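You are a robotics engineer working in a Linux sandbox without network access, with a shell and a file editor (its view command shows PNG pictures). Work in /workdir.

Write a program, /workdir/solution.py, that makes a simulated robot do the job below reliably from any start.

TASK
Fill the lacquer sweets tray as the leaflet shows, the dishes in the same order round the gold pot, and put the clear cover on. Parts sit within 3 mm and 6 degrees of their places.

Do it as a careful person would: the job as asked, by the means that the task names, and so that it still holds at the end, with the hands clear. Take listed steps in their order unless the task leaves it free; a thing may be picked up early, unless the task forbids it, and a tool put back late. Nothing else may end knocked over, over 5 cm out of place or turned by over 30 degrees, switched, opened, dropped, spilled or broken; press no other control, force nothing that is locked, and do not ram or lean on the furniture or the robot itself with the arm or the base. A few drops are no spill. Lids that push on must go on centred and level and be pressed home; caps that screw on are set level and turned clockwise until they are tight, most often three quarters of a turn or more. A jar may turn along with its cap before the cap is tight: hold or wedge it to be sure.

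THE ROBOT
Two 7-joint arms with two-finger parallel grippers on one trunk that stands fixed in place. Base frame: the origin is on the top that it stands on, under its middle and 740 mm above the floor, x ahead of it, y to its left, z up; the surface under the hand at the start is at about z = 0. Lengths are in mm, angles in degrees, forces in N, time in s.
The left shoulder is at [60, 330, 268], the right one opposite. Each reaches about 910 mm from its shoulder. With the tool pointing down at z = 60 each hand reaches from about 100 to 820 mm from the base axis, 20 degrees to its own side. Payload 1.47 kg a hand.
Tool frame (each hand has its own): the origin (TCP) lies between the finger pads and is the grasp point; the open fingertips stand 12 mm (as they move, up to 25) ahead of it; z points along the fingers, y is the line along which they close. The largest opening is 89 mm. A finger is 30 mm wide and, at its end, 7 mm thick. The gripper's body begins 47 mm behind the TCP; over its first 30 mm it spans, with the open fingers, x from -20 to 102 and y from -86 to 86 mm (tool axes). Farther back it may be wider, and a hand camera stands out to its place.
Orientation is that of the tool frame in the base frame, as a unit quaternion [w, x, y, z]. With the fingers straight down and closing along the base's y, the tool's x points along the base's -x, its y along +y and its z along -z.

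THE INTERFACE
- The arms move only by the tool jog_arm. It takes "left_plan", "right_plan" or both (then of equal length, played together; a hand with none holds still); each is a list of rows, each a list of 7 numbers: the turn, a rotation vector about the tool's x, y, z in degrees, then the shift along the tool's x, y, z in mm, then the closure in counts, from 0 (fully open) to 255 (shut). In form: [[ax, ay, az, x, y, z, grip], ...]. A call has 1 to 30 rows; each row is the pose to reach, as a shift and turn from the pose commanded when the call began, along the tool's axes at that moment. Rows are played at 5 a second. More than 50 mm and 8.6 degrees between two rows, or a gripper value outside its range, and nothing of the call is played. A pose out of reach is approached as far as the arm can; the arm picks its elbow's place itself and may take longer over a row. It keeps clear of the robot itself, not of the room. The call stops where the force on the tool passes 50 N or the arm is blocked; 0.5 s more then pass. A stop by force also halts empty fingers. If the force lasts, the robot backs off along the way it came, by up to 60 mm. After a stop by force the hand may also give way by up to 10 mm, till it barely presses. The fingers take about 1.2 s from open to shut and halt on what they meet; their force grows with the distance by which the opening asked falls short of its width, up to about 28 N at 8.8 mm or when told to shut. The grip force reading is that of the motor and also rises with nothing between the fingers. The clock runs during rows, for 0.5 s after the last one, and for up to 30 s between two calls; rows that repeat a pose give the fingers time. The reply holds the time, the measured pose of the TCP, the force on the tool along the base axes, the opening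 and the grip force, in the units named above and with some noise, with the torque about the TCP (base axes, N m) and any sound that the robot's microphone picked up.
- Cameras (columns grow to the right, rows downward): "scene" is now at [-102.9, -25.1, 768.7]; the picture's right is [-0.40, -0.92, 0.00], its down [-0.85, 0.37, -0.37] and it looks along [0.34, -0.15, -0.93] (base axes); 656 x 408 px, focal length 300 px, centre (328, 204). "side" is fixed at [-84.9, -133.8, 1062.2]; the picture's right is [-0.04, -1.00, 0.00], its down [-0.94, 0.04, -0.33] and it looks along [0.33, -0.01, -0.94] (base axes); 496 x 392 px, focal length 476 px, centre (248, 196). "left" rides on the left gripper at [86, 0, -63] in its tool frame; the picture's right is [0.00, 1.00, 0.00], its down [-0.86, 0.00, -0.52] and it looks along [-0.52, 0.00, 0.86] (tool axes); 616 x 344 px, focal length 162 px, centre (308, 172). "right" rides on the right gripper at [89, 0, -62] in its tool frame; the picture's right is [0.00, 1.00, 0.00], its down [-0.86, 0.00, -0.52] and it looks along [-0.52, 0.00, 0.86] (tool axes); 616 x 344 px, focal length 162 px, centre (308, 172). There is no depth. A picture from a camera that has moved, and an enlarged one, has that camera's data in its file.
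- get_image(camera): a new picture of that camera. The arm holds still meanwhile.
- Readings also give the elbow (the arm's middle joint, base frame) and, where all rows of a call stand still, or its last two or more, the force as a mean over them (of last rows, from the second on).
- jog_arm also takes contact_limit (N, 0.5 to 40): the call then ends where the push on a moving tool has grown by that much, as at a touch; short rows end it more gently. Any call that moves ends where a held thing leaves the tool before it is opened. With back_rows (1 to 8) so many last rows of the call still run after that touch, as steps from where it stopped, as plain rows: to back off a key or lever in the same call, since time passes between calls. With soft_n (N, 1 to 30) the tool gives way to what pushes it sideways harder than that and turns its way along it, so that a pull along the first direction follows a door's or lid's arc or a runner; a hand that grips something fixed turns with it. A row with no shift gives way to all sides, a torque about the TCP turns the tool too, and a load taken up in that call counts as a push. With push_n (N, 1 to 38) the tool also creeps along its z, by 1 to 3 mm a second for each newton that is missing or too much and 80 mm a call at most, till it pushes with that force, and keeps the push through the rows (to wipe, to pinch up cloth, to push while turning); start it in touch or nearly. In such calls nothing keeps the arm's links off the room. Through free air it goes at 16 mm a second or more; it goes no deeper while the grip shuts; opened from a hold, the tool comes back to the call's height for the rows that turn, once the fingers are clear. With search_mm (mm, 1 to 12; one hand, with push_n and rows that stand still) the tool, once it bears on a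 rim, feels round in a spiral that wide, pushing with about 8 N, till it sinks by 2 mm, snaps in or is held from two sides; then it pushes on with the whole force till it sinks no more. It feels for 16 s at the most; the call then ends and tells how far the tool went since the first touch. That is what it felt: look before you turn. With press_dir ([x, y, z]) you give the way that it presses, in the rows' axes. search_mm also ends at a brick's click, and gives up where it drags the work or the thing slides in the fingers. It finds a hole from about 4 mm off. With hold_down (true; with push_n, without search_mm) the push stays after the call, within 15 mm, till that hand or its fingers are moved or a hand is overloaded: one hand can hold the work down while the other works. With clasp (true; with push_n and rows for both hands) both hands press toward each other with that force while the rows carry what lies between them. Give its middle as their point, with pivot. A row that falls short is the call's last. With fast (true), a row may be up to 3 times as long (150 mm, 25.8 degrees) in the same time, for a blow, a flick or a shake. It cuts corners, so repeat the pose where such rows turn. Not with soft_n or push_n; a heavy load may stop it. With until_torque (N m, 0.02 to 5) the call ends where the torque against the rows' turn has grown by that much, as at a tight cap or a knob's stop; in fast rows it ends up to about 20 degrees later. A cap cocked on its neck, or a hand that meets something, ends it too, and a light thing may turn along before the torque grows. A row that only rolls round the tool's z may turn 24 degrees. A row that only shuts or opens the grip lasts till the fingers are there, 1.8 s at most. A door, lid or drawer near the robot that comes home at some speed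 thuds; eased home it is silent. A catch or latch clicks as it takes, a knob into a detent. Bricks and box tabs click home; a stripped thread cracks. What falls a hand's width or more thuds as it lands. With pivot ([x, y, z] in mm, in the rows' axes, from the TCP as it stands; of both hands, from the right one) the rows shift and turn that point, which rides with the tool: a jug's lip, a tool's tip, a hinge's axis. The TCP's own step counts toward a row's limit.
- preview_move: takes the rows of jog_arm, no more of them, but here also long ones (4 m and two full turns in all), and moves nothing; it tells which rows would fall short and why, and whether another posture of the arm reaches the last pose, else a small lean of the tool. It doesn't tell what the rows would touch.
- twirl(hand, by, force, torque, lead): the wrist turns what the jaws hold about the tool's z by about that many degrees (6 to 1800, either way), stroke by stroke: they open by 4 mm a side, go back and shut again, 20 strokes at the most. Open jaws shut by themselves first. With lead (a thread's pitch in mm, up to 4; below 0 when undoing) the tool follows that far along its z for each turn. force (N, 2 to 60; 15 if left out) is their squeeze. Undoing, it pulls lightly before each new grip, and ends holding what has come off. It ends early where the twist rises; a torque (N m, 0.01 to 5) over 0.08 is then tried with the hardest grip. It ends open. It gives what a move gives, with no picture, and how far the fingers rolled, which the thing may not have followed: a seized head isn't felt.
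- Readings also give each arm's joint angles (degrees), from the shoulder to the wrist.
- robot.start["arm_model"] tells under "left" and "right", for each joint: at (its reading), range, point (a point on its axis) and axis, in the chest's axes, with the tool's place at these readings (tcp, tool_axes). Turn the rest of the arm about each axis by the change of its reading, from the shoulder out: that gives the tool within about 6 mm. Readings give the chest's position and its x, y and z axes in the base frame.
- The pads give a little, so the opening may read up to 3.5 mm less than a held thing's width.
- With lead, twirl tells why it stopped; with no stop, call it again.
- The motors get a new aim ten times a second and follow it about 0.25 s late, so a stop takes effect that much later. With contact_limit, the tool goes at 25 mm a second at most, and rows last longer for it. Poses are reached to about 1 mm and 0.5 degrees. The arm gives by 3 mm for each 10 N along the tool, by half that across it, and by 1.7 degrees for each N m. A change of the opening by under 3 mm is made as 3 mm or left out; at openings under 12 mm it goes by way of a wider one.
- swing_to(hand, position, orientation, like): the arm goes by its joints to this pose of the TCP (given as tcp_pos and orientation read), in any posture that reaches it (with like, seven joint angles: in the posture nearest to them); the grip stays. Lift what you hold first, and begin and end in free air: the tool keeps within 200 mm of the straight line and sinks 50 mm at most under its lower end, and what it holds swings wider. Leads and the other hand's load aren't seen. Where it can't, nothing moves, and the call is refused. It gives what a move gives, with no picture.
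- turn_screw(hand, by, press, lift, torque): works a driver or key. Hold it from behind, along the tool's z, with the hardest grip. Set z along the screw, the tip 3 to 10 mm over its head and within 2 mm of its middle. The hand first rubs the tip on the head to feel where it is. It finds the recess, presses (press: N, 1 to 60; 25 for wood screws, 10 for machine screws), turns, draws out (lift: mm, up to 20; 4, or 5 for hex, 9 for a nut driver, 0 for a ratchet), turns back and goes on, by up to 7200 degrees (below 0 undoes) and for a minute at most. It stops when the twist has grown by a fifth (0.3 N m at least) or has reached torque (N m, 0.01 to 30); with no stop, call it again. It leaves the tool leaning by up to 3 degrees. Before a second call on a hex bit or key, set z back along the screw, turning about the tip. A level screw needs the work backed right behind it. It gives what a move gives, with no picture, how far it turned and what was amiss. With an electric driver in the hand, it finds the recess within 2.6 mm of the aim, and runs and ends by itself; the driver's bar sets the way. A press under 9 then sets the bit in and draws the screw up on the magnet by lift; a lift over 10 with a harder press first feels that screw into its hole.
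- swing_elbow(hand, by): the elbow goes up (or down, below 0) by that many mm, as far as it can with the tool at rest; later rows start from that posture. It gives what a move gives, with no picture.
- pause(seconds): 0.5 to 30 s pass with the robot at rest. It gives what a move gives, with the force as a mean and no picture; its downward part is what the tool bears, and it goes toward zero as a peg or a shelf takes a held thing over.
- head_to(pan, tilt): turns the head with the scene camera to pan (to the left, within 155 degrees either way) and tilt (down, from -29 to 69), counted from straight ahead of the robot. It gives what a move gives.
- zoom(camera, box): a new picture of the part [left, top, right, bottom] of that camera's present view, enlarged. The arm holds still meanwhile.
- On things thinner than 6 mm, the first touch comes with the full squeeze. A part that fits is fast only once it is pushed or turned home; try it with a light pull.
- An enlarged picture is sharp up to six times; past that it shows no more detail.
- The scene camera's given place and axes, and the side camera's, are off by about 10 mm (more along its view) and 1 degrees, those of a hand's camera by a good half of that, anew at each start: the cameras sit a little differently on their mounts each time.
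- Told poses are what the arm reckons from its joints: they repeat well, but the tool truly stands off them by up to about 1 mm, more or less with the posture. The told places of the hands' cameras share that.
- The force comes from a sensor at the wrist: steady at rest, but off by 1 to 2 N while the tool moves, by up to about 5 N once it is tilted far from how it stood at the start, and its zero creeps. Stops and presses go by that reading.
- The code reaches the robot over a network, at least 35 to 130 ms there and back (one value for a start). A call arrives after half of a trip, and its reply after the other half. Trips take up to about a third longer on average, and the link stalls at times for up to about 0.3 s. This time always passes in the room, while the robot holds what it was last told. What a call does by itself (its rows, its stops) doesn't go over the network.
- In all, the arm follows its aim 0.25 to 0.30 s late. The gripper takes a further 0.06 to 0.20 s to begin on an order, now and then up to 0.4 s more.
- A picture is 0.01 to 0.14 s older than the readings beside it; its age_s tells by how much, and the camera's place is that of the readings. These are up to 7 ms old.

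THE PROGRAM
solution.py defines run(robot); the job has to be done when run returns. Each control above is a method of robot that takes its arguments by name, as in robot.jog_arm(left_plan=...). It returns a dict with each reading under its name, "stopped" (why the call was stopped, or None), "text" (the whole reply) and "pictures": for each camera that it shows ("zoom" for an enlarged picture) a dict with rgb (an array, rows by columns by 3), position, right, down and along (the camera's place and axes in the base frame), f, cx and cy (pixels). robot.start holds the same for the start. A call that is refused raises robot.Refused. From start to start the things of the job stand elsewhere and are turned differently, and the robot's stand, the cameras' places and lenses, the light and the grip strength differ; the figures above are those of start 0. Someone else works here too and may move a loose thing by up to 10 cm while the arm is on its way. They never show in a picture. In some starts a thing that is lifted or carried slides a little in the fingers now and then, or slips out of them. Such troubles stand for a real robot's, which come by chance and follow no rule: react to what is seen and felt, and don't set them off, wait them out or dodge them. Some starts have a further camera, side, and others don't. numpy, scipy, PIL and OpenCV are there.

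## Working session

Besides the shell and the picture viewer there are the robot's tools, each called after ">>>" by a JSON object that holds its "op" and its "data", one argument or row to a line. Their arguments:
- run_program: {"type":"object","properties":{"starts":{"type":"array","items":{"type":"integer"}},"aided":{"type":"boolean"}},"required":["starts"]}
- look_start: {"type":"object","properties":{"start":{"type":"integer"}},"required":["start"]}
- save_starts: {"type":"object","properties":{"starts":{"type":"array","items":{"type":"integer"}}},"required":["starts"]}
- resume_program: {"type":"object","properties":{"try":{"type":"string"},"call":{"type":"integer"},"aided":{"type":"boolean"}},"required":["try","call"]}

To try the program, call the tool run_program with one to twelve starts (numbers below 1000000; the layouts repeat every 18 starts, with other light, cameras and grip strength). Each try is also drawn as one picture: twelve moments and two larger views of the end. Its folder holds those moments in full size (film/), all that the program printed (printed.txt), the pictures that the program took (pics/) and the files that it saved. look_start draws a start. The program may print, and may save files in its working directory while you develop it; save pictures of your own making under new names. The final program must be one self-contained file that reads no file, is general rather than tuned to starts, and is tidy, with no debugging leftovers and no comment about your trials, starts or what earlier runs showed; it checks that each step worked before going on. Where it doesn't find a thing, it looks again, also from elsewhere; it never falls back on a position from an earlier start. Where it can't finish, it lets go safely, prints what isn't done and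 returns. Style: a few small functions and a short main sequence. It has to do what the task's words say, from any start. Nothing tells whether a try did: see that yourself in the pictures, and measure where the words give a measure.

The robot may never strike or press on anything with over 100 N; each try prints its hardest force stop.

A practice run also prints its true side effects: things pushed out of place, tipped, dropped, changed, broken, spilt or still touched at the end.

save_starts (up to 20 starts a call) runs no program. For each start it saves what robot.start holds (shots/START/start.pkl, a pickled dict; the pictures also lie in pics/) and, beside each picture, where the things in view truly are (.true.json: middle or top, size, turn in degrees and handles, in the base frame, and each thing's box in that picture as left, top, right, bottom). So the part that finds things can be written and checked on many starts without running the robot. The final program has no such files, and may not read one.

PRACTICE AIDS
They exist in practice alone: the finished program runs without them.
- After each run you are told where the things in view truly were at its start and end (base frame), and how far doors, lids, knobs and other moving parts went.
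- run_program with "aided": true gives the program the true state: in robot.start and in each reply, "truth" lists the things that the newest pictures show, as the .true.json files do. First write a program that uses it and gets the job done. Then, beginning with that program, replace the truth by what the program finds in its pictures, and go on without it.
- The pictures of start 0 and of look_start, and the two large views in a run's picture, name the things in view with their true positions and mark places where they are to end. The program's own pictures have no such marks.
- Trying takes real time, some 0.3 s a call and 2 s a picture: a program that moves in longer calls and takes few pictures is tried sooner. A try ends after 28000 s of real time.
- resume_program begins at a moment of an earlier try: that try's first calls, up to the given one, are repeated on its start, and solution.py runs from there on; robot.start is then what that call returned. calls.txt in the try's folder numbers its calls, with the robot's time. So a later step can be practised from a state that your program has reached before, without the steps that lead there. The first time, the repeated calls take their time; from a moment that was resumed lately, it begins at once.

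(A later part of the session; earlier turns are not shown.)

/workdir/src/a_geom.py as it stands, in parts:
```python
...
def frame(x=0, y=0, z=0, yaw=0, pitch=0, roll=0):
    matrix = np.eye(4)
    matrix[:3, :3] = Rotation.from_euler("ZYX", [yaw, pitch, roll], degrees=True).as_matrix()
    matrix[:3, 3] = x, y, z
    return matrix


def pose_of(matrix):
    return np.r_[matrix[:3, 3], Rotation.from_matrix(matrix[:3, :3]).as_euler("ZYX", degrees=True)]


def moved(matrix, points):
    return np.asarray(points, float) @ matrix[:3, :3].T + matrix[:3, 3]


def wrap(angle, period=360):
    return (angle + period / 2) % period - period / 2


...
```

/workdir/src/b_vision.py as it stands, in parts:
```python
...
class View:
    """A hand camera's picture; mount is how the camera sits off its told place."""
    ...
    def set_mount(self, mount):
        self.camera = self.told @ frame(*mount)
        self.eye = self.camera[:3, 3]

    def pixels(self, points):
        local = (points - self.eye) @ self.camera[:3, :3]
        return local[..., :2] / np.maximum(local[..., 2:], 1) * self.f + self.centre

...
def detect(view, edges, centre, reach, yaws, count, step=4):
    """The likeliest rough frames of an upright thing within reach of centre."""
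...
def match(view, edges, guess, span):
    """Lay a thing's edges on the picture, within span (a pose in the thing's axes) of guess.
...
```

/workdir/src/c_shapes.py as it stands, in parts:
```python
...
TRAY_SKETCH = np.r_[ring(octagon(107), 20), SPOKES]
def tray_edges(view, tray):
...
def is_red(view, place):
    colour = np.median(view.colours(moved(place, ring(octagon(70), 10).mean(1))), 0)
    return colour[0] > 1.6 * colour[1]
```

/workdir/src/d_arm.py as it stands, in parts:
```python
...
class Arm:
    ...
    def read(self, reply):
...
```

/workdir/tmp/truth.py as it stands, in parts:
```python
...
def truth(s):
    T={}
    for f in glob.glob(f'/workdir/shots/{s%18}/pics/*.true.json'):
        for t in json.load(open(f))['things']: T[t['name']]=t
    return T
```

```bash
cd /workdir && ls -la . src tmp runs && cat src/a_geom.py src/b_vision.py src/c_shapes.py
```

```text
.:
total 48
drwxr-xr-x  8 agent agent  4096 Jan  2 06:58 .
drwxr-xr-x 22 root  root   4096 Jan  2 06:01 ..
drwxr-xr-x  2 agent agent  4096 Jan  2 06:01 pics
drwxr-xr-x 11 agent agent  4096 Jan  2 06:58 runs
drwxr-xr-x 20 agent agent  4096 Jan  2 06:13 shots
-rw-r--r--  1 agent agent 16155 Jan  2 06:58 solution.py
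drwxr-xr-x  2 agent agent  4096 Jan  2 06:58 src
drwxr-xr-x  3 agent agent  4096 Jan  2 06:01 start0
drwxr-xr-x  2 agent agent  4096 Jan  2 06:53 tmp

runs:
total 44
drwxr-xr-x 11 agent agent 4096 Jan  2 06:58 .
drwxr-xr-x  8 agent agent 4096 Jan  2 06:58 ..
drwxr-xr-x  3 agent agent 4096 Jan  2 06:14 002_start3
drwxr-xr-x  4 agent agent 4096 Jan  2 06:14 003_start0
drwxr-xr-x  4 agent agent 4096 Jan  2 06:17 004_start0
drwxr-xr-x  4 agent agent 4096 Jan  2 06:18 005_start0
drwxr-xr-x  4 agent agent 4096 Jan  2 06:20 006_start0
drwxr-xr-x  4 agent agent 4096 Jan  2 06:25 007_start5
drwxr-xr-x  4 agent agent 4096 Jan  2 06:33 008_start0
drwxr-xr-x  4 agent agent 4096 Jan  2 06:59 009_start17
drwxr-xr-x  4 agent agent 4096 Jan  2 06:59 009_start6

src:
total 32
drwxr-xr-x 2 agent agent 4096 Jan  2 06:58 .
drwxr-xr-x 8 agent agent 4096 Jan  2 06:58 ..
-rw-r--r-- 1 agent agent 2270 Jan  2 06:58 a_geom.py
-rw-r--r-- 1 agent agent 6531 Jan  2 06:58 b_vision.py
-rw-r--r-- 1 agent agent  761 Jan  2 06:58 c_shapes.py
-rw-r--r-- 1 agent agent 3926 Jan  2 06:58 d_arm.py
-rw-r--r-- 1 agent agent 2667 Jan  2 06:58 t_collect.py

tmp:
total 50692
drwxr-xr-x 2 agent agent     4096 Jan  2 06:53 .
drwxr-xr-x 8 agent agent     4096 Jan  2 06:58 ..
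-rw-r--r-- 1 agent agent  1707345 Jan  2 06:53 a.png
-rw-r--r-- 1 agent agent   850924 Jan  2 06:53 b.png
-rw-r--r-- 1 agent agent     1161 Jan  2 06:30 gaps.py
-rw-r--r-- 1 agent agent     1823 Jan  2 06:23 head.py
-rw-r--r-- 1 agent agent     1065 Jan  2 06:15 leafs.py
-rw-r--r-- 1 agent agent 19849368 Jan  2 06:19 log5.pkl
-rw-r--r-- 1 agent agent 23053672 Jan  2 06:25 log7.pkl
-rw-r--r-- 1 agent agent      977 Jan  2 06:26 m1.py
-rw-r--r-- 1 agent agent     1975 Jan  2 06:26 m2.py
-rw-r--r-- 1 agent agent     2174 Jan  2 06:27 m3.py
-rw-r--r-- 1 agent agent     1101 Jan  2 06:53 m4.py
-rw-r--r-- 1 agent agent     3019 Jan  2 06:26 meas.py
-rw-r--r-- 1 agent agent      639 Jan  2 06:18 mont.py
-rw-r--r-- 1 agent agent      877 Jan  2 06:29 ortho.py
-rw-r--r-- 1 agent agent  2134657 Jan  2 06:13 scenes0.png
-rw-r--r-- 1 agent agent  2077746 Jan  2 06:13 scenes1.png
-rw-r--r-- 1 agent agent  2153945 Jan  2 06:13 scenes2.png
-rw-r--r-- 1 agent agent      613 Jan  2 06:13 summ.py
-rw-r--r-- 1 agent agent      182 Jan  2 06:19 truth.py
-rw-r--r-- 1 agent agent      224 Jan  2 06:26 x1.npy
-rw-r--r-- 1 agent agent      328 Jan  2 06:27 y3.npy
"""Fill the lacquer sweets tray as its leaflet shows, and put the clear cover on.

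Lengths are in mm and angles in degrees. A pose is [x, y, z, yaw, pitch, roll], a frame
its 4x4 matrix. A part's frame lies in the middle of its foot. A hand's frame lies at
the TCP, with x toward the hand's camera, y along the jaws' travel and z up the wrist.
"""
import itertools

import cv2
import numpy as np
from scipy.ndimage import gaussian_filter1d, maximum_filter, maximum_filter1d
from scipy.optimize import least_squares, linear_sum_assignment
from scipy.spatial.transform import Rotation


class Trouble(Exception):
    """A step did not work."""


# ---------------------------------------------------------------- geometry

def frame(x=0, y=0, z=0, yaw=0, pitch=0, roll=0):
    matrix = np.eye(4)
    matrix[:3, :3] = Rotation.from_euler("ZYX", [yaw, pitch, roll], degrees=True).as_matrix()
    matrix[:3, 3] = x, y, z
    return matrix


def pose_of(matrix):
    return np.r_[matrix[:3, 3], Rotation.from_matrix(matrix[:3, :3]).as_euler("ZYX", degrees=True)]


def moved(matrix, points):
    return np.asarray(points, float) @ matrix[:3, :3].T + matrix[:3, 3]


def wrap(angle, period=360):
    return (angle + period / 2) % period - period / 2


def heading(angle):
    return np.stack([np.cos(np.radians(angle)), np.sin(np.radians(angle))], -1)


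def ring(corners, z):
    """The edges of a level polygon, as pairs of points."""
    points = np.c_[corners, np.full(len(corners), z)]
    return np.stack([points, np.roll(points, -1, 0)], 1)


def octagon(apothem):
    return heading(45 * np.arange(8) - 22.5) * apothem / np.cos(np.pi / 8)


def trapezoid(inset=0):
    """A dish's outline, its long side toward +x."""
    x = np.array([1, 1, -1, -1]) * (27 - inset)
    half = 38 - (27 - x) * np.tan(np.pi / 8) - inset / np.cos(np.pi / 8)
    return np.c_[x, half * [-1, 1, 1, -1]]


def along(edges, spacing):
    """Cut edges into stretches of about that length, leaving out their ends."""
    stretches = []
    for start, end in edges:
        count = max(1, round(np.linalg.norm(end - start) / spacing))
        cuts = start + np.linspace(0.08, 0.92, count + 1)[:, None] * (end - start)
        stretches += zip(cuts[:-1], cuts[1:])
    return np.array(stretches)


# ---------------------------------------------------------------- vision

class View:
    """A hand camera's picture; mount is how the camera sits off its told place."""

    def __init__(self, picture, mount):
        self.rgb = picture["rgb"].astype(np.float32)
        self.f, self.centre = picture["f"], np.array([picture["cx"], picture["cy"]]) - 0.5
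        self.size = np.array(self.rgb.shape[1::-1])
        self.told = np.eye(4)
        self.told[:3] = np.stack([picture[key] for key in ("right", "down", "along", "position")], 1)
        self.set_mount(mount)

    def set_mount(self, mount):
        self.camera = self.told @ frame(*mount)
        self.eye = self.camera[:3, 3]

    def pixels(self, points):
        local = (points - self.eye) @ self.camera[:3, :3]
        return local[..., :2] / np.maximum(local[..., 2:], 1) * self.f + self.centre

    def scale(self, points):
        """Pixels to the millimetre at these points."""
        return self.f / np.maximum((points - self.eye) @ self.camera[:3, 2], 1)

    def shows(self, points):
        pixels = self.pixels(points)
        return ((pixels > 2) & (pixels < self.size - 3)).all(-1)

    def colours(self, points):
        return lookup(self.rgb, self.pixels(points)[None])[0]


def lookup(image, pixels):
    return cv2.remap(image, pixels.astype(np.float32), None, cv2.INTER_LINEAR, borderMode=cv2.BORDER_REPLICATE)


def edge_directions(view, blur):
    """Each pixel's clear edge direction, as cosine and sine of twice its angle."""
    image = cv2.GaussianBlur(np.log(view.rgb + 20), (0, 0), 0.9)
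    gx, gy = (cv2.Sobel(image, cv2.CV_32F, *order, scale=1 / 8) for order in ((1, 0), (0, 1)))
    xx, yy, xy = (gx * gx).sum(2), (gy * gy).sum(2), (gx * gy).sum(2)
    field = np.dstack([yy - xx, -2 * xy]) / (xx + yy + 0.003)[..., None]
    field[[0, -1]] = field[:, [0, -1]] = 0
    return cv2.GaussianBlur(field, (0, 0), blur)


def detect(view, edges, centre, reach, yaws, count, step=4):
    """The likeliest rough frames of an upright thing within reach of centre."""
    field = edge_directions(view, 0.6 * step * view.scale(np.array(centre, float)).clip(0.5, 5))
    offsets = np.arange(-reach, reach + 1, step)
    grid = np.stack(np.meshgrid(offsets, offsets, [0]), -1) + centre
    stretches = along(edges, np.linalg.norm(edges[:, 1] - edges[:, 0], axis=1).sum() / 20)
    scores = np.zeros((len(yaws), len(offsets), len(offsets)))
    for score, yaw in zip(scores, yaws):
        for start, end in moved(frame(yaw=yaw), stretches):
            first, last = view.pixels(grid[:, :, 0] + start), view.pixels(grid[:, :, 0] + end)
            dx, dy = np.moveaxis(last - first, -1, 0)
            found = lookup(field, (first + last) / 2)
            score += (found[..., 0] * (dx * dx - dy * dy) + found[..., 1] * 2 * dx * dy) / (dx * dx + dy * dy + 1e-6)
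    peaks = np.argwhere((scores == maximum_filter(scores, 5)) & (scores > 0.05 * len(stretches)))
    peaks = sorted(peaks, key=lambda peak: -scores[tuple(peak)])[:count]
    return [frame(*grid[row, column, 0], yaws[turn]) for turn, row, column in peaks]


def edge_peaks(view, stretches, reach, step=0.125):
    """Edge strength across each stretch, at its peaks and zero between, by offset in mm."""
    middles = stretches.mean(1)
    points = view.pixels(stretches[:, :1] + np.linspace(0, 1, 9)[:, None] * (stretches[:, 1:] - stretches[:, :1]))
    tangent = points[:, -1] - points[:, 0]
    normal = tangent[:, ::-1] * [-1, 1] / np.linalg.norm(tangent, axis=1, keepdims=True)
    scale = view.scale(middles)
    offsets = np.arange(-reach, reach + step, step)
    across = (normal * scale[:, None])[:, None] * offsets[:, None]
    profile = np.mean([lookup(view.rgb, points[:, None, i] + across) for i in range(9)], 0)
    blur = max(0.25, 0.7 / np.median(scale)) / step
    slope = np.linalg.norm(gaussian_filter1d(profile, blur, axis=1, order=1), axis=2) * blur
    contrast = slope / (gaussian_filter1d(profile.mean(2), 3 * blur, axis=1) + 25)
    peaks = (slope == maximum_filter1d(slope, 5, axis=1)) & (contrast > 0.015)
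    return offsets, peaks * contrast / (contrast + 0.08), normal / scale[:, None]


def best_shift(offsets, peaks, slopes, span):
    """The change of pose within span that lays the most stretches on edges."""
    random, rows = np.random.default_rng(0), np.arange(len(peaks))
    shifts = random.uniform(-1, 1, (12000, 6)) * span
    step = offsets[1] - offsets[0]
    for width in (0.9, 0.6, 0.4, 0.3):
        soft = gaussian_filter1d(peaks, width / step, axis=1)
        index = np.rint((shifts @ slopes.T - offsets[0]) / step).astype(int).clip(0, len(offsets) - 1)
        best = shifts[np.argsort(-soft[rows, index].sum(1))[:150]]
        jitter = random.normal(size=(3000, 6)) * width / (np.abs(slopes).max(0) + 1e-3)
        shifts = np.r_[best, (np.repeat(best, 20, 0) + jitter).clip(-span, span)]
    return best[0]


def match(view, edges, guess, span):
    """Lay a thing's edges on the picture, within span (a pose in the thing's axes) of guess.

    Gives its frame, the share of its edges that was found, and the sightings: points of
    the thing with the pixels where they show and the directions across their edges.
    """
    stretches, span = along(edges, 14), np.array(span, float)
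    stretches = stretches[view.shows(moved(guess, stretches)).all(1)]
    if len(stretches) < 10:
        return guess, 0, None
    points = stretches.mean(1)
    for width in (1, 0.25):
        base = view.pixels(moved(guess, points))
        motion = np.stack([view.pixels(moved(guess @ frame(*unit), points)) - base for unit in np.eye(6)], -1)
        reach = 2 + (np.linalg.norm(motion, axis=1) @ span * width / view.scale(moved(guess, points))).max()
        offsets, peaks, normal = edge_peaks(view, moved(guess, stretches), min(reach, 30))
        slopes = np.einsum("np,npk->nk", normal, motion)
        shift = best_shift(offsets, peaks, slopes, span * width)
        for _ in range(4):
            weights = peaks * np.exp(-2 * (offsets - (slopes @ shift)[:, None]) ** 2)
            found, weight = offsets[weights.argmax(1)], weights.max(1)
            stiffness = slopes.T * weight @ slopes + np.diag(0.05 / (span + 1e-4) ** 2)
            shift = shift + np.linalg.solve(stiffness, slopes.T * weight @ (found - slopes @ shift))
        guess = guess @ frame(*shift)
    good = weight > 0.12
    pixels = base + normal * (found / (normal ** 2).sum(1))[:, None]
    return guess, good.mean(), (points[good], pixels[good], normal[good])


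DISH_EDGES = np.r_[ring(trapezoid(), 36), ring(trapezoid(3.2), 36)]
SPOKES = np.stack([ring(octagon(44), 16)[:, 0], ring(octagon(95), 16)[:, 0]], 1)
TRAY_SKETCH = np.r_[ring(octagon(107), 20), SPOKES]


def tray_edges(view, tray):
    eye = moved(np.linalg.inv(tray), view.eye)
    edges = []
    for side in range(8):
        out = heading(45 * side) @ eye[:2]
        steps = [(109, 0), (109, 16), (103.5, 26)]
        apothem, z = max(steps, key=lambda step: (step[0] - out) / (eye[2] - step[1]))
        edges += [ring(octagon(apothem), z)[side], ring(octagon(101), 26)[side]]
    return np.array(edges)


def is_red(view, place):
    colour = np.median(view.colours(moved(place, ring(octagon(70), 10).mean(1))), 0)
    return colour[0] > 1.6 * colour[1]
```

```bash
cd /workdir && cat src/d_arm.py src/t_collect.py && cat tmp/truth.py tmp/meas.py tmp/mont.py
```

```text
# ---------------------------------------------------------------- the arms

FLIP = frame(roll=180)  # between the robot's tool frame and the hand's frame
OPEN = 88.7


class Arm:
    """One arm with its gripper and camera. Its yaw counts on past a full turn, as the wrist does."""

    def __init__(self, robot, side):
        self.robot, self.side = robot, side
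        self.sign = 1 if side == "left" else -1
        self.shoulder = np.array(robot.start["arm_model"][side]["point"][0][:2])
        self.opening, self.mount = OPEN, np.zeros(6)
        self.read(robot.start)
        self.sample = robot.start["pictures"][side]
        self.lens = np.linalg.inv(self.frame) @ View(self.sample, self.mount).told

    def read(self, reply):
        w, *xyz = reply[self.side + "_orientation"]
        tool = frame(*reply[self.side + "_tcp_pos"])
        tool[:3, :3] = Rotation.from_quat([*xyz, w]).as_matrix()
        self.frame = tool @ FLIP
        self.joints = reply[self.side + "_joint angles"]
        self.width = reply[self.side + "_grip_width"]
        self.pose = self.wound(self.frame, self.sign * self.joints[6])
        return reply

    def bearing(self, pose):
        return np.degrees(np.arctan2(*(pose[:2] - self.shoulder)[::-1]))

    def wound(self, hand, wrist=0):
        """A hand frame's pose, with the yaw that turns the wrist nearest to that angle."""
        pose = pose_of(hand)
        middle = self.bearing(pose) + wrist
        pose[3] = middle + wrap(pose[3] - middle)
        return pose

    def plan(self, poses):
        """Poses as rows for jog_arm or preview_move."""
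        grip = np.interp(-self.opening, [-OPEN, -53.9, -18.8, 0], [0, 100, 200, 255])
        steps = [np.linalg.inv(self.frame @ FLIP) @ frame(*pose) @ FLIP for pose in poses]
        turns = [Rotation.from_matrix(step[:3, :3]).as_rotvec(degrees=True) for step in steps]
        return {self.side + "_plan": [[*turn, *step[:3, 3], grip] for turn, step in zip(turns, steps)]}

    def path(self, waypoints, shift, turn, ease=3):
        """Poses on straight lines through the waypoints, at most shift and turn apart."""
        poses = []
        for start, end in itertools.pairwise([self.pose, *waypoints]):
            change = np.subtract(end, start)
            size = max(np.linalg.norm(change[:3]) / shift, np.linalg.norm(change[3:]) / turn)
            count = int(np.ceil(size + ease - 1)) if size > 1 else 1
            pace = np.minimum(np.minimum(np.arange(count), np.arange(count)[::-1]) + 1, ease).cumsum()
            poses += list(start + change * pace[:, None] / pace[-1])
        return poses

    def reaches(self, waypoints):
        return "fall short" not in self.robot.preview_move(**self.plan(self.path(waypoints, 2000, 90, 1)))["text"]

    def go(self, *waypoints, pace=40):
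        poses = self.path(waypoints, pace, 8)
        for first in range(0, len(poses), 30):
            stopped = self.read(self.robot.jog_arm(**self.plan(poses[first:first + 30])))["stopped"]
            if stopped:
                raise Trouble(f"the {self.side} arm {stopped}")

    def raise_elbow(self):
        if abs(self.joints[4]) > 12 and abs(self.pose[4]) < 3:
            try:
                self.read(self.robot.swing_elbow(hand=self.side, by=150))
            except self.robot.Refused:
                pass

    def look(self, centre, radius, height=40):
        """An enlarged picture of a disc."""
        whole = View(self.sample, self.mount)
        whole.told = self.frame @ self.lens
        whole.set_mount(self.mount)
        pixels = whole.pixels(np.r_[ring(octagon(radius), 0), ring(octagon(radius), height)][:, 0] + centre)
        low = pixels.min(0).clip(0, whole.size - 40)
        high = pixels.max(0).clip(low + 40, whole.size)
        reply = self.robot.zoom(camera=self.side, box=[round(value) for value in (*low, *high)])
        return View(reply["pictures"]["zoom"], self.mount)


import pickle, time
def run(robot):
    left, right = Arm(robot, 'left'), Arm(robot, 'right')
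    log = []
    def look(arm, tag, centre, radius, height=40):
        v = arm.look(np.array(centre, float), radius, height); v.rgb = v.rgb.astype('uint8'); log.append((arm.side, tag, dict(v.__dict__))); v.rgb = v.rgb.astype('f'); 
        print(arm.side, tag, arm.pose.round(1), arm.joints, round(v.f)); return v
    T = {}
    for t in robot.start['truth']: T[t['name']] = t
    tr = np.array(T['lacquer sweets tray']['centre'][:2])
    for arm in (left, right):
        arm.go(np.r_[arm.pose[:2], 340, arm.pose[3:]])
    left.go(left.wound(frame(300, 620, 350, 50))); left.raise_elbow()
    right.go([330, -150, 340, 0, 0, 0]); right.raise_elbow()
    look(right, 'over', [320, -120, 0], 260)
    def cal(arm):
        d = tr - arm.shoulder; b = arm.bearing(tr); spot = arm.shoulder + d * min(1, 610 / np.linalg.norm(d))
        for w, z, s in ((-135, 230, 30), (-45, 140, -30), (45, 230, 0), (135, 140, 0)):
            arm.go([*(spot + s * heading(b + 90)), z, b + w, 0, 0]); look(arm, 'cal', [*tr, 0], 135, 26)
    right.go([*tr, 250, 0, 0, 0]); cal(right)
    right.go([330, tr[1] - 250, 330, 0, 0, 0]); right.raise_elbow()
    look(right, 'cover', [300, tr[1] - 310, 0], 230)
    c = T.get('clear cover')
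    if c:
        right.go([*c['centre'][:2], 170, 0, 0, 0]); look(right, 'cover_near', [*c['centre'][:2], 0], 135, 74)
        right.go([*c['centre'][:2], 170, 90, 0, 0]); look(right, 'cover_near', [*c['centre'][:2], 0], 135, 74)
    right.go([330, tr[1] - 400, 330, 0, 0, 0]); right.raise_elbow()
    left.go([330, tr[1] + 100, 330, left.bearing(tr) - 135, 0, 0]); cal(left)
    left.go([300, tr[1] + 100, 330, -90, 0, 0]); left.raise_elbow()
    look(left, 'leaflet', [tr[0] + 250, tr[1] + 40, 0], 260, 265)
    left.go([520, tr[1] + 330, 330, 0, 0, 0]); left.raise_elbow()
    look(left, 'far', [490, tr[1] + 330, 0], 220)
    left.go([300, min(tr[1] + 330, 200), 330, 0, 0, 0]); left.raise_elbow()
    look(left, 'near', [170, tr[1] + 300, 0], 220)
    p = T.get('gold candy pot')
    if p:
        left.go([*p['centre'][:2], 330, 180 if p['centre'][1] < 250 else 120, 0, 0] if False else [*p['centre'][:2], 330, 90, 0, 0], [*p['centre'][:2], 140, 90, 0, 0]); look(left, 'pot', [*p['centre'][:2], 0], 70, 55)
    for n, t in list((n, t) for n, t in T.items() if n.endswith('dish') and 230 < t['centre'][0] < 420)[:4]:
        left.go([left.pose[0] * 0 + min(left.pose[0], 400), left.pose[1], 200, left.pose[3], 0, 0], [*t['centre'][:2], 125, left.pose[3], 0, 0]); look(left, n, [*t['centre'][:2], 0], 70, 36)
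    pickle.dump(log, open('log.pkl', 'wb'))
import json,glob
def truth(s):
    T={}
    for f in glob.glob(f'/workdir/shots/{s%18}/pics/*.true.json'):
        for t in json.load(open(f))['things']: T[t['name']]=t
    return T
import pickle,numpy as np,cv2
from scipy.spatial.transform import Rotation as Rot
from scipy.optimize import least_squares
from scipy.ndimage import gaussian_filter1d
def pic(e): return list(e[2]['pictures'].values())[0]
def cam(p,c):
    R=np.stack([p['right'],p['down'],p['along']],1)
    return p['position']+R@c[:3], R@Rot.from_rotvec(np.radians(c[3:6])).as_matrix()
def proj(p,c,P):
    t,R=cam(p,c); q=(P-t)@R
    return q[...,:2]/q[...,2:]*p['f']+[p['cx'],p['cy']]
def octa(pose,a,z):
    th=np.radians(pose[2]+22.5+45*np.arange(9)); r=a/np.cos(np.pi/8)
    V=np.stack([pose[0]+r*np.cos(th),pose[1]+r*np.sin(th),np.full(9,float(z))],1)
    return np.stack([V[:-1],V[1:]],1)
def trap(pose,inset=0,z=36,L=54,W=76):
    t=np.tan(np.pi/8); x1=L/2-inset; x0=-L/2+inset; w=lambda x: W/2-(L/2-x)*t-inset/np.cos(np.pi/8)
    V=np.array([[x1,-w(x1)],[x1,w(x1)],[x0,w(x0)],[x0,-w(x0)],[x1,-w(x1)]])
    a=np.radians(pose[2]); V=V@np.array([[np.cos(a),np.sin(a)],[-np.sin(a),np.cos(a)]])+pose[:2]
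    V=np.c_[V,np.full(5,float(z))]
    return np.stack([V[:-1],V[1:]],1)
def samp(p,uv):
    return cv2.remap(p['rgb'].astype('f'),(uv[...,0]-.5).astype('f'),(uv[...,1]-.5).astype('f'),cv2.INTER_LINEAR,borderMode=cv2.BORDER_REPLICATE)
def measure(p,c,segs,reach,n=4):
    out=[]
    for i,(A,B) in enumerate(segs):
        for k in range(n):
            t=.1+.8*(k+np.linspace(0,1,11))/n
            uv=proj(p,c,A+t[:,None]*(B-A)); d=uv[-1]-uv[0]; d/=np.linalg.norm(d); nn=np.array([-d[1],d[0]])
            if (uv<5).any() or (uv>np.array(p['rgb'].shape[1::-1])-5).any(): continue
            s=np.arange(-reach-1,reach+1.01,.25)
            prof=samp(p,uv[:,None]+s[None,:,None]*nn).mean(0)
            g=np.linalg.norm(gaussian_filter1d(prof,2.5,axis=0,order=1),axis=1)*4
            j=np.argmax(g*np.exp(-.5*(s/reach)**2))
            if abs(s[j])>reach or g[j]<1.5: continue
            out.append((i,t[5],uv[5]+s[j]*nn,nn))
    return out
def resid(p,c,segs,M):
    if not M: return np.zeros(0)
    i=np.array([m[0] for m in M]);t=np.array([m[1] for m in M]);uv=np.array([m[2] for m in M]);n=np.array([m[3] for m in M])
    return ((proj(p,c,segs[i,0]+t[:,None]*(segs[i,1]-segs[i,0]))-uv)*n).sum(1)
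def draw(p,c,segs,sc=2):
    im=cv2.resize(np.clip(p['rgb']*(220/np.percentile(p['rgb'],97)),0,255).astype('uint8'),None,fx=sc,fy=sc,interpolation=cv2.INTER_CUBIC)
    for A,B in segs:
        for t in np.linspace(0,1,12):
            u=proj(p,c,A+t*(B-A))*sc
            if np.abs(u).max()<5000: cv2.circle(im,(int(u[0]),int(u[1])),1,(0,255,255),-1)
    return im
def fit(pics,model,x0,prior,reaches):
    x=np.array(x0,float)
    for reach in reaches:
        Ms=[measure(p,x[:6],model(x,p,k),reach) for k,p in enumerate(pics)]
        f=lambda y: np.concatenate([resid(p,y[:6],model(y,p,k),M) for k,(p,M) in enumerate(zip(pics,Ms))]+[(y-x0)/prior*.3])
        r=least_squares(f,x,loss='cauchy',f_scale=max(.4,reach/6)); x=r.x
    print('n',len(r.fun),'med',np.median(abs(r.fun)),'in',np.mean(abs(r.fun)<.7)); return x
import sys,glob
from PIL import Image
import numpy as np
def mont(files,out='/workdir/tmp/a.png',cols=2,gain=1.0,scale=1.0):
    ims=[Image.open(f).convert('RGB') for f in files]
    ims=[i.resize((int(i.width*scale),int(i.height*scale))) for i in ims]
    w=max(i.width for i in ims);h=max(i.height for i in ims)
    W=Image.new('RGB',(w*cols,h*((len(ims)+cols-1)//cols)))
    for k,i in enumerate(ims): W.paste(i,((k%cols)*w,(k//cols)*h))
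    Image.fromarray(np.clip(np.array(W)*gain,0,255).astype('uint8')).save(out)
if __name__=='__main__':
    mont(sys.argv[4:],cols=int(sys.argv[1]),gain=float(sys.argv[2]),scale=float(sys.argv[3]))
```

```bash
cd /workdir && cat > tmp/lib.py <<'E'
import pickle,sys,time,json,glob
import numpy as np, cv2
exec(''.join(open(f'/workdir/src/{n}.py').read() for n in ('a_geom','b_vision','c_shapes')))
from truth import truth
def load(path):
    out=[]
    for side,tag,d in pickle.load(open(path,'rb')):
        v=View.__new__(View); v.__dict__.update(d); v.rgb=v.rgb.astype('f'); v.side=side; v.tag=tag; out.append(v)
    return out
def draw(v,segs=(),sc=1.0,col=(0,255,255),im=None,gain=None):
    if im is None:
        im=cv2.resize(np.clip(v.rgb*(gain or 230/np.percentile(v.rgb,97)),0,255).astype('uint8'),None,fx=sc,fy=sc,interpolation=cv2.INTER_CUBIC)
    for A,B in segs:
        for t in np.linspace(0,1,10):
            u=(v.pixels(A+t*(B-A))+.5)*sc-.5
            if np.abs(u).max()<5000: cv2.circle(im,(int(round(u[0])),int(round(u[1]))),0 if sc<1.5 else 1,col,-1)
    return im
def sheet(ims,cols,out='/workdir/tmp/a.png'):
    h=max(i.shape[0] for i in ims);w=max(i.shape[1] for i in ims)
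    W=np.zeros((h*((len(ims)+cols-1)//cols),w*cols,3),'uint8')
    for k,i in enumerate(ims): W[k//cols*h:k//cols*h+i.shape[0],k%cols*w:k%cols*w+i.shape[1]]=i
    cv2.imwrite(out,W[...,::-1])
np.set_printoptions(precision=2,suppress=True,linewidth=170)
E
cd tmp && python3 -c "
from lib import *
L=load('../runs/009_start17/log.pkl')
print([(v.side,v.tag,round(v.f)) for v in L])
sheet([draw(v,sc=.75) for v in L],4)
print(truth(17))
"
```

```text
[('right', 'over', 267), ('right', 'cal', 291), ('right', 'cal', 247), ('right', 'cal', 303), ('right', 'cal', 237), ('right', 'cover', 266), ('right', 'cover_near', 232), ('right', 'cover_near', 232), ('left', 'cal', 295), ('left', 'cal', 262), ('left', 'cal', 322), ('left', 'cal', 238), ('left', 'leaflet', 196), ('left', 'far', 270), ('left', 'near', 349), ('left', 'pot', 443), ('left', 'red date dish', 450), ('left', 'white melon seed dish', 457), ('left', 'green pumpkin seed dish', 457), ('left', 'pink peanut dish', 457)]
{'lacquer sweets tray': {'name': 'lacquer sweets tray', 'centre': [277.0, 70.0, 13.0], 'size': [218.0, 218.0, 26.0], 'yaw': -84.0, 'tilt': 0, 'foot_top_z': [0.0, 26.0], 'box': [0, 0, 132, 104]}, 'red date dish': {'name': 'red date dish', 'centre': [239.0, 493.0, 18.0], 'size': [54.0, 76.0, 36.0], 'yaw': -69.0, 'tilt': 0, 'foot_top_z': [0.0, 36.0], 'box': [301, 0, 333, 30]}, 'white melon seed dish': {'name': 'white melon seed dish', 'centre': [278.0, 340.0, 18.0], 'size': [54.0, 76.0, 36.0], 'yaw': 87.0, 'tilt': 0, 'foot_top_z': [0.0, 36.0], 'box': [185, 0, 240, 56]}, 'green pumpkin seed dish': {'name': 'green pumpkin seed dish', 'centre': [374.0, 398.0, 18.0], 'size': [54.0, 76.0, 36.0], 'yaw': 179.0, 'tilt': 0, 'foot_top_z': [0.0, 36.0], 'box': [235, 76, 284, 112]}, 'orange kumquat dish': {'name': 'orange kumquat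 dish', 'centre': [204.0, 250.0, 18.0], 'size': [54.0, 76.0, 36.0], 'yaw': 11.0, 'tilt': 0, 'foot_top_z': [0.0, 36.0]}, 'blue lotus seed dish': {'name': 'blue lotus seed dish', 'centre': [471.0, 381.0, 18.0], 'size': [54.0, 76.0, 36.0], 'yaw': 48.0, 'tilt': 0, 'foot_top_z': [0.0, 36.0], 'box': [244, 129, 283, 168]}, 'pink peanut dish': {'name': 'pink peanut dish', 'centre': [320.0, 251.0, 18.0], 'size': [54.0, 76.0, 36.0], 'yaw': -174.0, 'tilt': 0, 'foot_top_z': [0.0, 36.0], 'box': [124, 31, 190, 78]}, 'yellow walnut dish': {'name': 'yellow walnut dish', 'centre': [90.0, 440.0, 18.0], 'size': [54.0, 76.0, 36.0], 'yaw': 151.0, 'tilt': 0, 'foot_top_z': [0.0, 36.0]}, 'purple raisin dish': {'name': 'purple raisin dish', 'centre': [-7.0, 192.0, 18.0], 'size': [54.0, 76.0, 36.0], 'yaw': 26.0, 'tilt': 0, 'foot_top_z': [0.0, 36.0]}, 'gold candy pot': {'name': 'gold candy pot', 'centre': [473.0, 555.0, 28.0], 'size': [80.0, 80.0, 55.0], 'yaw': -9.0, 'tilt': 0, 'foot_top_z': [0.0, 55.0], 'box': [323, 124, 366, 165]}, 'clear cover': {'name': 'clear cover', 'centre': [240.0, -189.0, 37.0], 'size': [216.0, 216.0, 74.0], 'yaw': 178.0, 'tilt': 0, 'foot_top_z': [0.0, 74.0]}, 'leaflet': {'name': 'leaflet', 'centre': [526.0, 82.0, 133.0], 'size': [420.0, 193.0, 265.0], 'yaw': -94.0, 'tilt': 0, 'foot_top_z': [0.0, 265.0], 'box': [0, 117, 238, 316]}, 'battery candle': {'name': 'battery candle', 'centre': [330.0, 585.0, 37.0], 'size': [38.0, 38.0, 73.0], 'yaw': 90.0, 'tilt': 0, 'foot_top_z': [0.0, 73.0], 'box': [357, 47, 393, 78]}, 'brass thumb nut': {'name': 'brass thumb nut', 'centre': [210.0, 670.0, 9.0], 'size': [25.0, 25.0, 18.0], 'yaw': 90.0, 'tilt': 0, 'foot_top_z': [0.0, 19.0]}, 'lantern roof': {'name': 'lantern roof', 'centre': [355.0, 730.0, 30.0], 'size': [156.0, 156.0, 60.0], 'yaw':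 -95.0, 'tilt': 0, 'foot_top_z': [0.0, 60.0], 'box': [389, 18, 520, 127]}}
```

View /workdir/tmp/a.png

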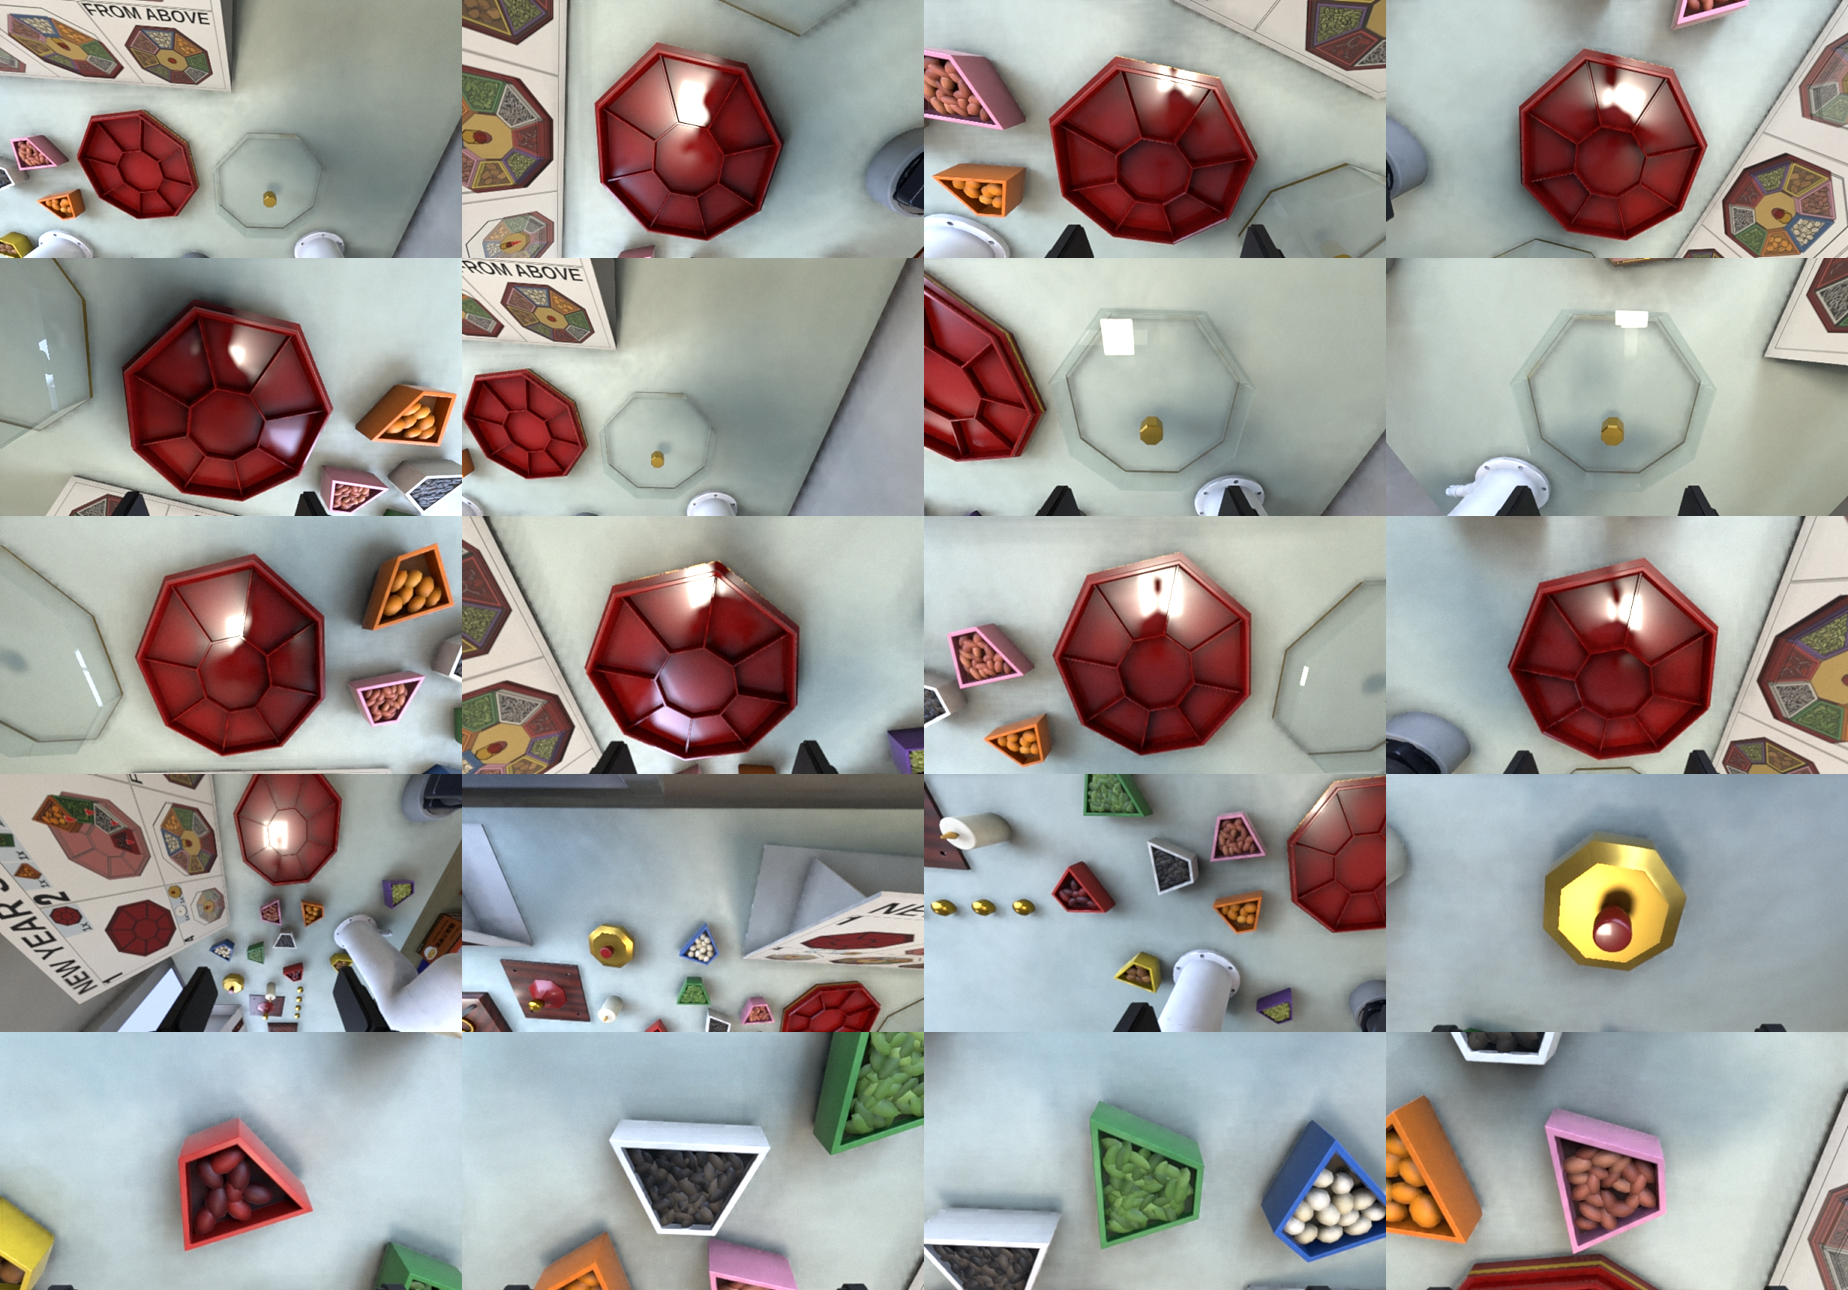

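```bash
cd /workdir/tmp && cat > t1.py <<'E'
from lib import *
def calibrate(views, tray, verbose=False):
    mount=np.zeros(6)
    for span in ((14,14,8,4,0,0),(2,2,2,1,0,0)):
        sights=[]
        for v in views:
            v.set_mount(mount)
            f,share,s=match(v,tray_edges(v,tray),tray,span); sights.append(s)
            if verbose: print('   ',pose_of(f),round(share,2))
        def res(x):
            t=tray@frame(x[6],x[7],0,x[8]); out=[x[:6]/[8,8,8,1,1,1]*.3]
            for v,(p,px,n) in zip(views,sights):
                v.set_mount(x[:6]); out.append(((v.pixels(moved(t,p))-px)*n).sum(1))
            return np.concatenate(out)
        r=least_squares(res,np.r_[mount,0,0,0],loss='cauchy',f_scale=.4)
        mount=r.x[:6]; tray=tray@frame(r.x[6],r.x[7],0,r.x[8])
        print('mount',mount,'tray',pose_of(tray)[[0,1,3]],'med',np.median(abs(r.fun)).round(2),len(r.fun))
    return mount,tray
if __name__=='__main__':
  for s in (17,6):
    L=load(f'../runs/009_start{s}/log.pkl'); T=truth(s)['lacquer sweets tray']; print(T['centre'],T['yaw'],wrap(T['yaw'],45))
    t=time.time(); c=detect(L[0],TRAY_SKETCH,[320,-120,0],280,np.arange(0,45,5),4,step=6); print(time.time()-t)
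    for f in c: print(pose_of(f),is_red(L[0],f))
    for side in ('right','left'):
        t=time.time(); calibrate([v for v in L if v.side==side and v.tag=='cal'],c[0],True); print(time.time()-t)
E
python3 t1.py
```

```text
[277.0, 70.0, 13.0] -84.0 6.0
0.1288294792175293
[274.  68.   0.   5.   0.   0.] True
[274.  74.   0.  40.   0.   0.] True
[406. 134.   0.   0.   0.   0.] False
[ 244. -184.    0.   40.    0.    0.] False
    [280.67  73.72   1.     5.72   0.    -0.  ] 0.83
    [272.71  74.16   1.86   5.74  -0.     0.  ] 0.75
    [273.27  65.98   1.92   5.61  -0.    -0.  ] 0.79
    [280.26  66.01   0.6    5.59   0.     0.  ] 0.65
mount [ 7.5  -2.85 -0.27  0.42 -0.66 -0.07] tray [276.7   69.86   5.04] med 0.3 296
    [276.79  69.87  -0.06   5.04  -0.    -0.  ] 0.82
    [276.87  69.93  -0.1    5.17  -0.    -0.  ] 0.83
    [276.98  69.51   0.84   4.97  -0.    -0.  ] 0.8
    [276.53  69.96  -0.35   5.05   0.     0.  ] 0.68
mount [ 7.67 -3.13 -0.33  0.38 -0.69 -0.15] tray [276.76  69.8    5.09] med 0.27 307
0.41147375106811523
    [275.43  68.19   0.13   5.51   0.    -0.  ] 0.76
    [278.41  69.34  -1.32   5.68  -0.     0.  ] 0.68
    [276.87  72.93  -0.07   5.6   -0.     0.  ] 0.74
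    [274.46  70.02   1.33   5.42  -0.     0.  ] 0.74
mount [-2.24 -0.98 -0.12 -1.06  1.19 -0.23] tray [276.38  70.19   7.  ] med 0.41 286
    [276.4   70.13  -0.22   7.     0.     0.  ] 0.77
    [275.92  70.12  -1.49   7.08   0.     0.  ] 0.68
    [276.43  70.32   0.03   7.09   0.    -0.  ] 0.76
    [276.84  70.92  -0.54   7.08  -0.     0.  ] 0.6
mount [-1.    0.34 -0.4  -0.2   0.69 -0.1 ] tray [276.47  70.32   6.1 ] med 0.32 276
0.400646448135376
[260.0, -258.0, 13.0] -95.0 -5.0
0.12825965881347656
[ 268. -250.    0.   40.    0.    0.] True
[ 268. -250.    0.    0.    0.    0.] True
[364.   2.   0.  20.   0.   0.] False
[ 262. -106.    0.   30.    0.    0.] False
    [ 260.81 -262.24   -6.45   39.81    0.     -0.  ] 0.79
    [ 263.2  -256.31   -5.82   39.78    0.     -0.  ] 0.72
    [ 258.42 -253.37   -5.65   39.97   -0.      0.  ] 0.78
    [ 255.91 -258.53   -6.75   39.93    0.      0.  ] 0.64
mount [ 1.02  3.91 -4.14  0.    0.37 -0.42] tray [ 259.64 -257.57   40.13] med 0.31 287
    [ 259.67 -257.72   -0.55   40.03    0.     -0.  ] 0.84
    [ 260.04 -257.61   -0.75   39.97   -0.     -0.  ] 0.72
    [ 259.69 -257.79    0.84   40.12   -0.     -0.  ] 0.74
    [ 259.8  -257.44   -0.42   40.09    0.      0.  ] 0.72
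mount [ 0.46  3.52 -4.58 -0.22  0.53 -0.56] tray [ 259.82 -257.59   40.36] med 0.32 296
0.41121935844421387
    [ 268.94 -256.33   -5.14   39.98   -0.      0.  ] 0.85
    [ 257.59 -249.49   -5.55   40.04   -0.     -0.  ] 0.74
    [ 249.88 -254.91   -6.75   40.05   -0.      0.  ] 0.52
    [ 260.98 -266.64   -4.3    40.14    0.     -0.  ] 0.76
mount [-4.32 -1.72 -7.93 -0.34 -0.18  0.43] tray [ 259.32 -258.09   40.33] med 0.36 282
    [ 259.38 -258.2     0.2    40.25    0.      0.  ] 0.85
    [ 259.23 -257.84    0.26   40.1     0.      0.  ] 0.81
    [ 258.8  -257.65   -0.03   40.3    -0.     -0.  ] 0.81
    [ 259.44 -257.92    0.32   40.3    -0.      0.  ] 0.76
mount [-4.55 -1.69 -7.77 -0.2  -0.16  0.48] tray [ 259.23 -257.93   40.16] med 0.32 317
0.39890480041503906
```

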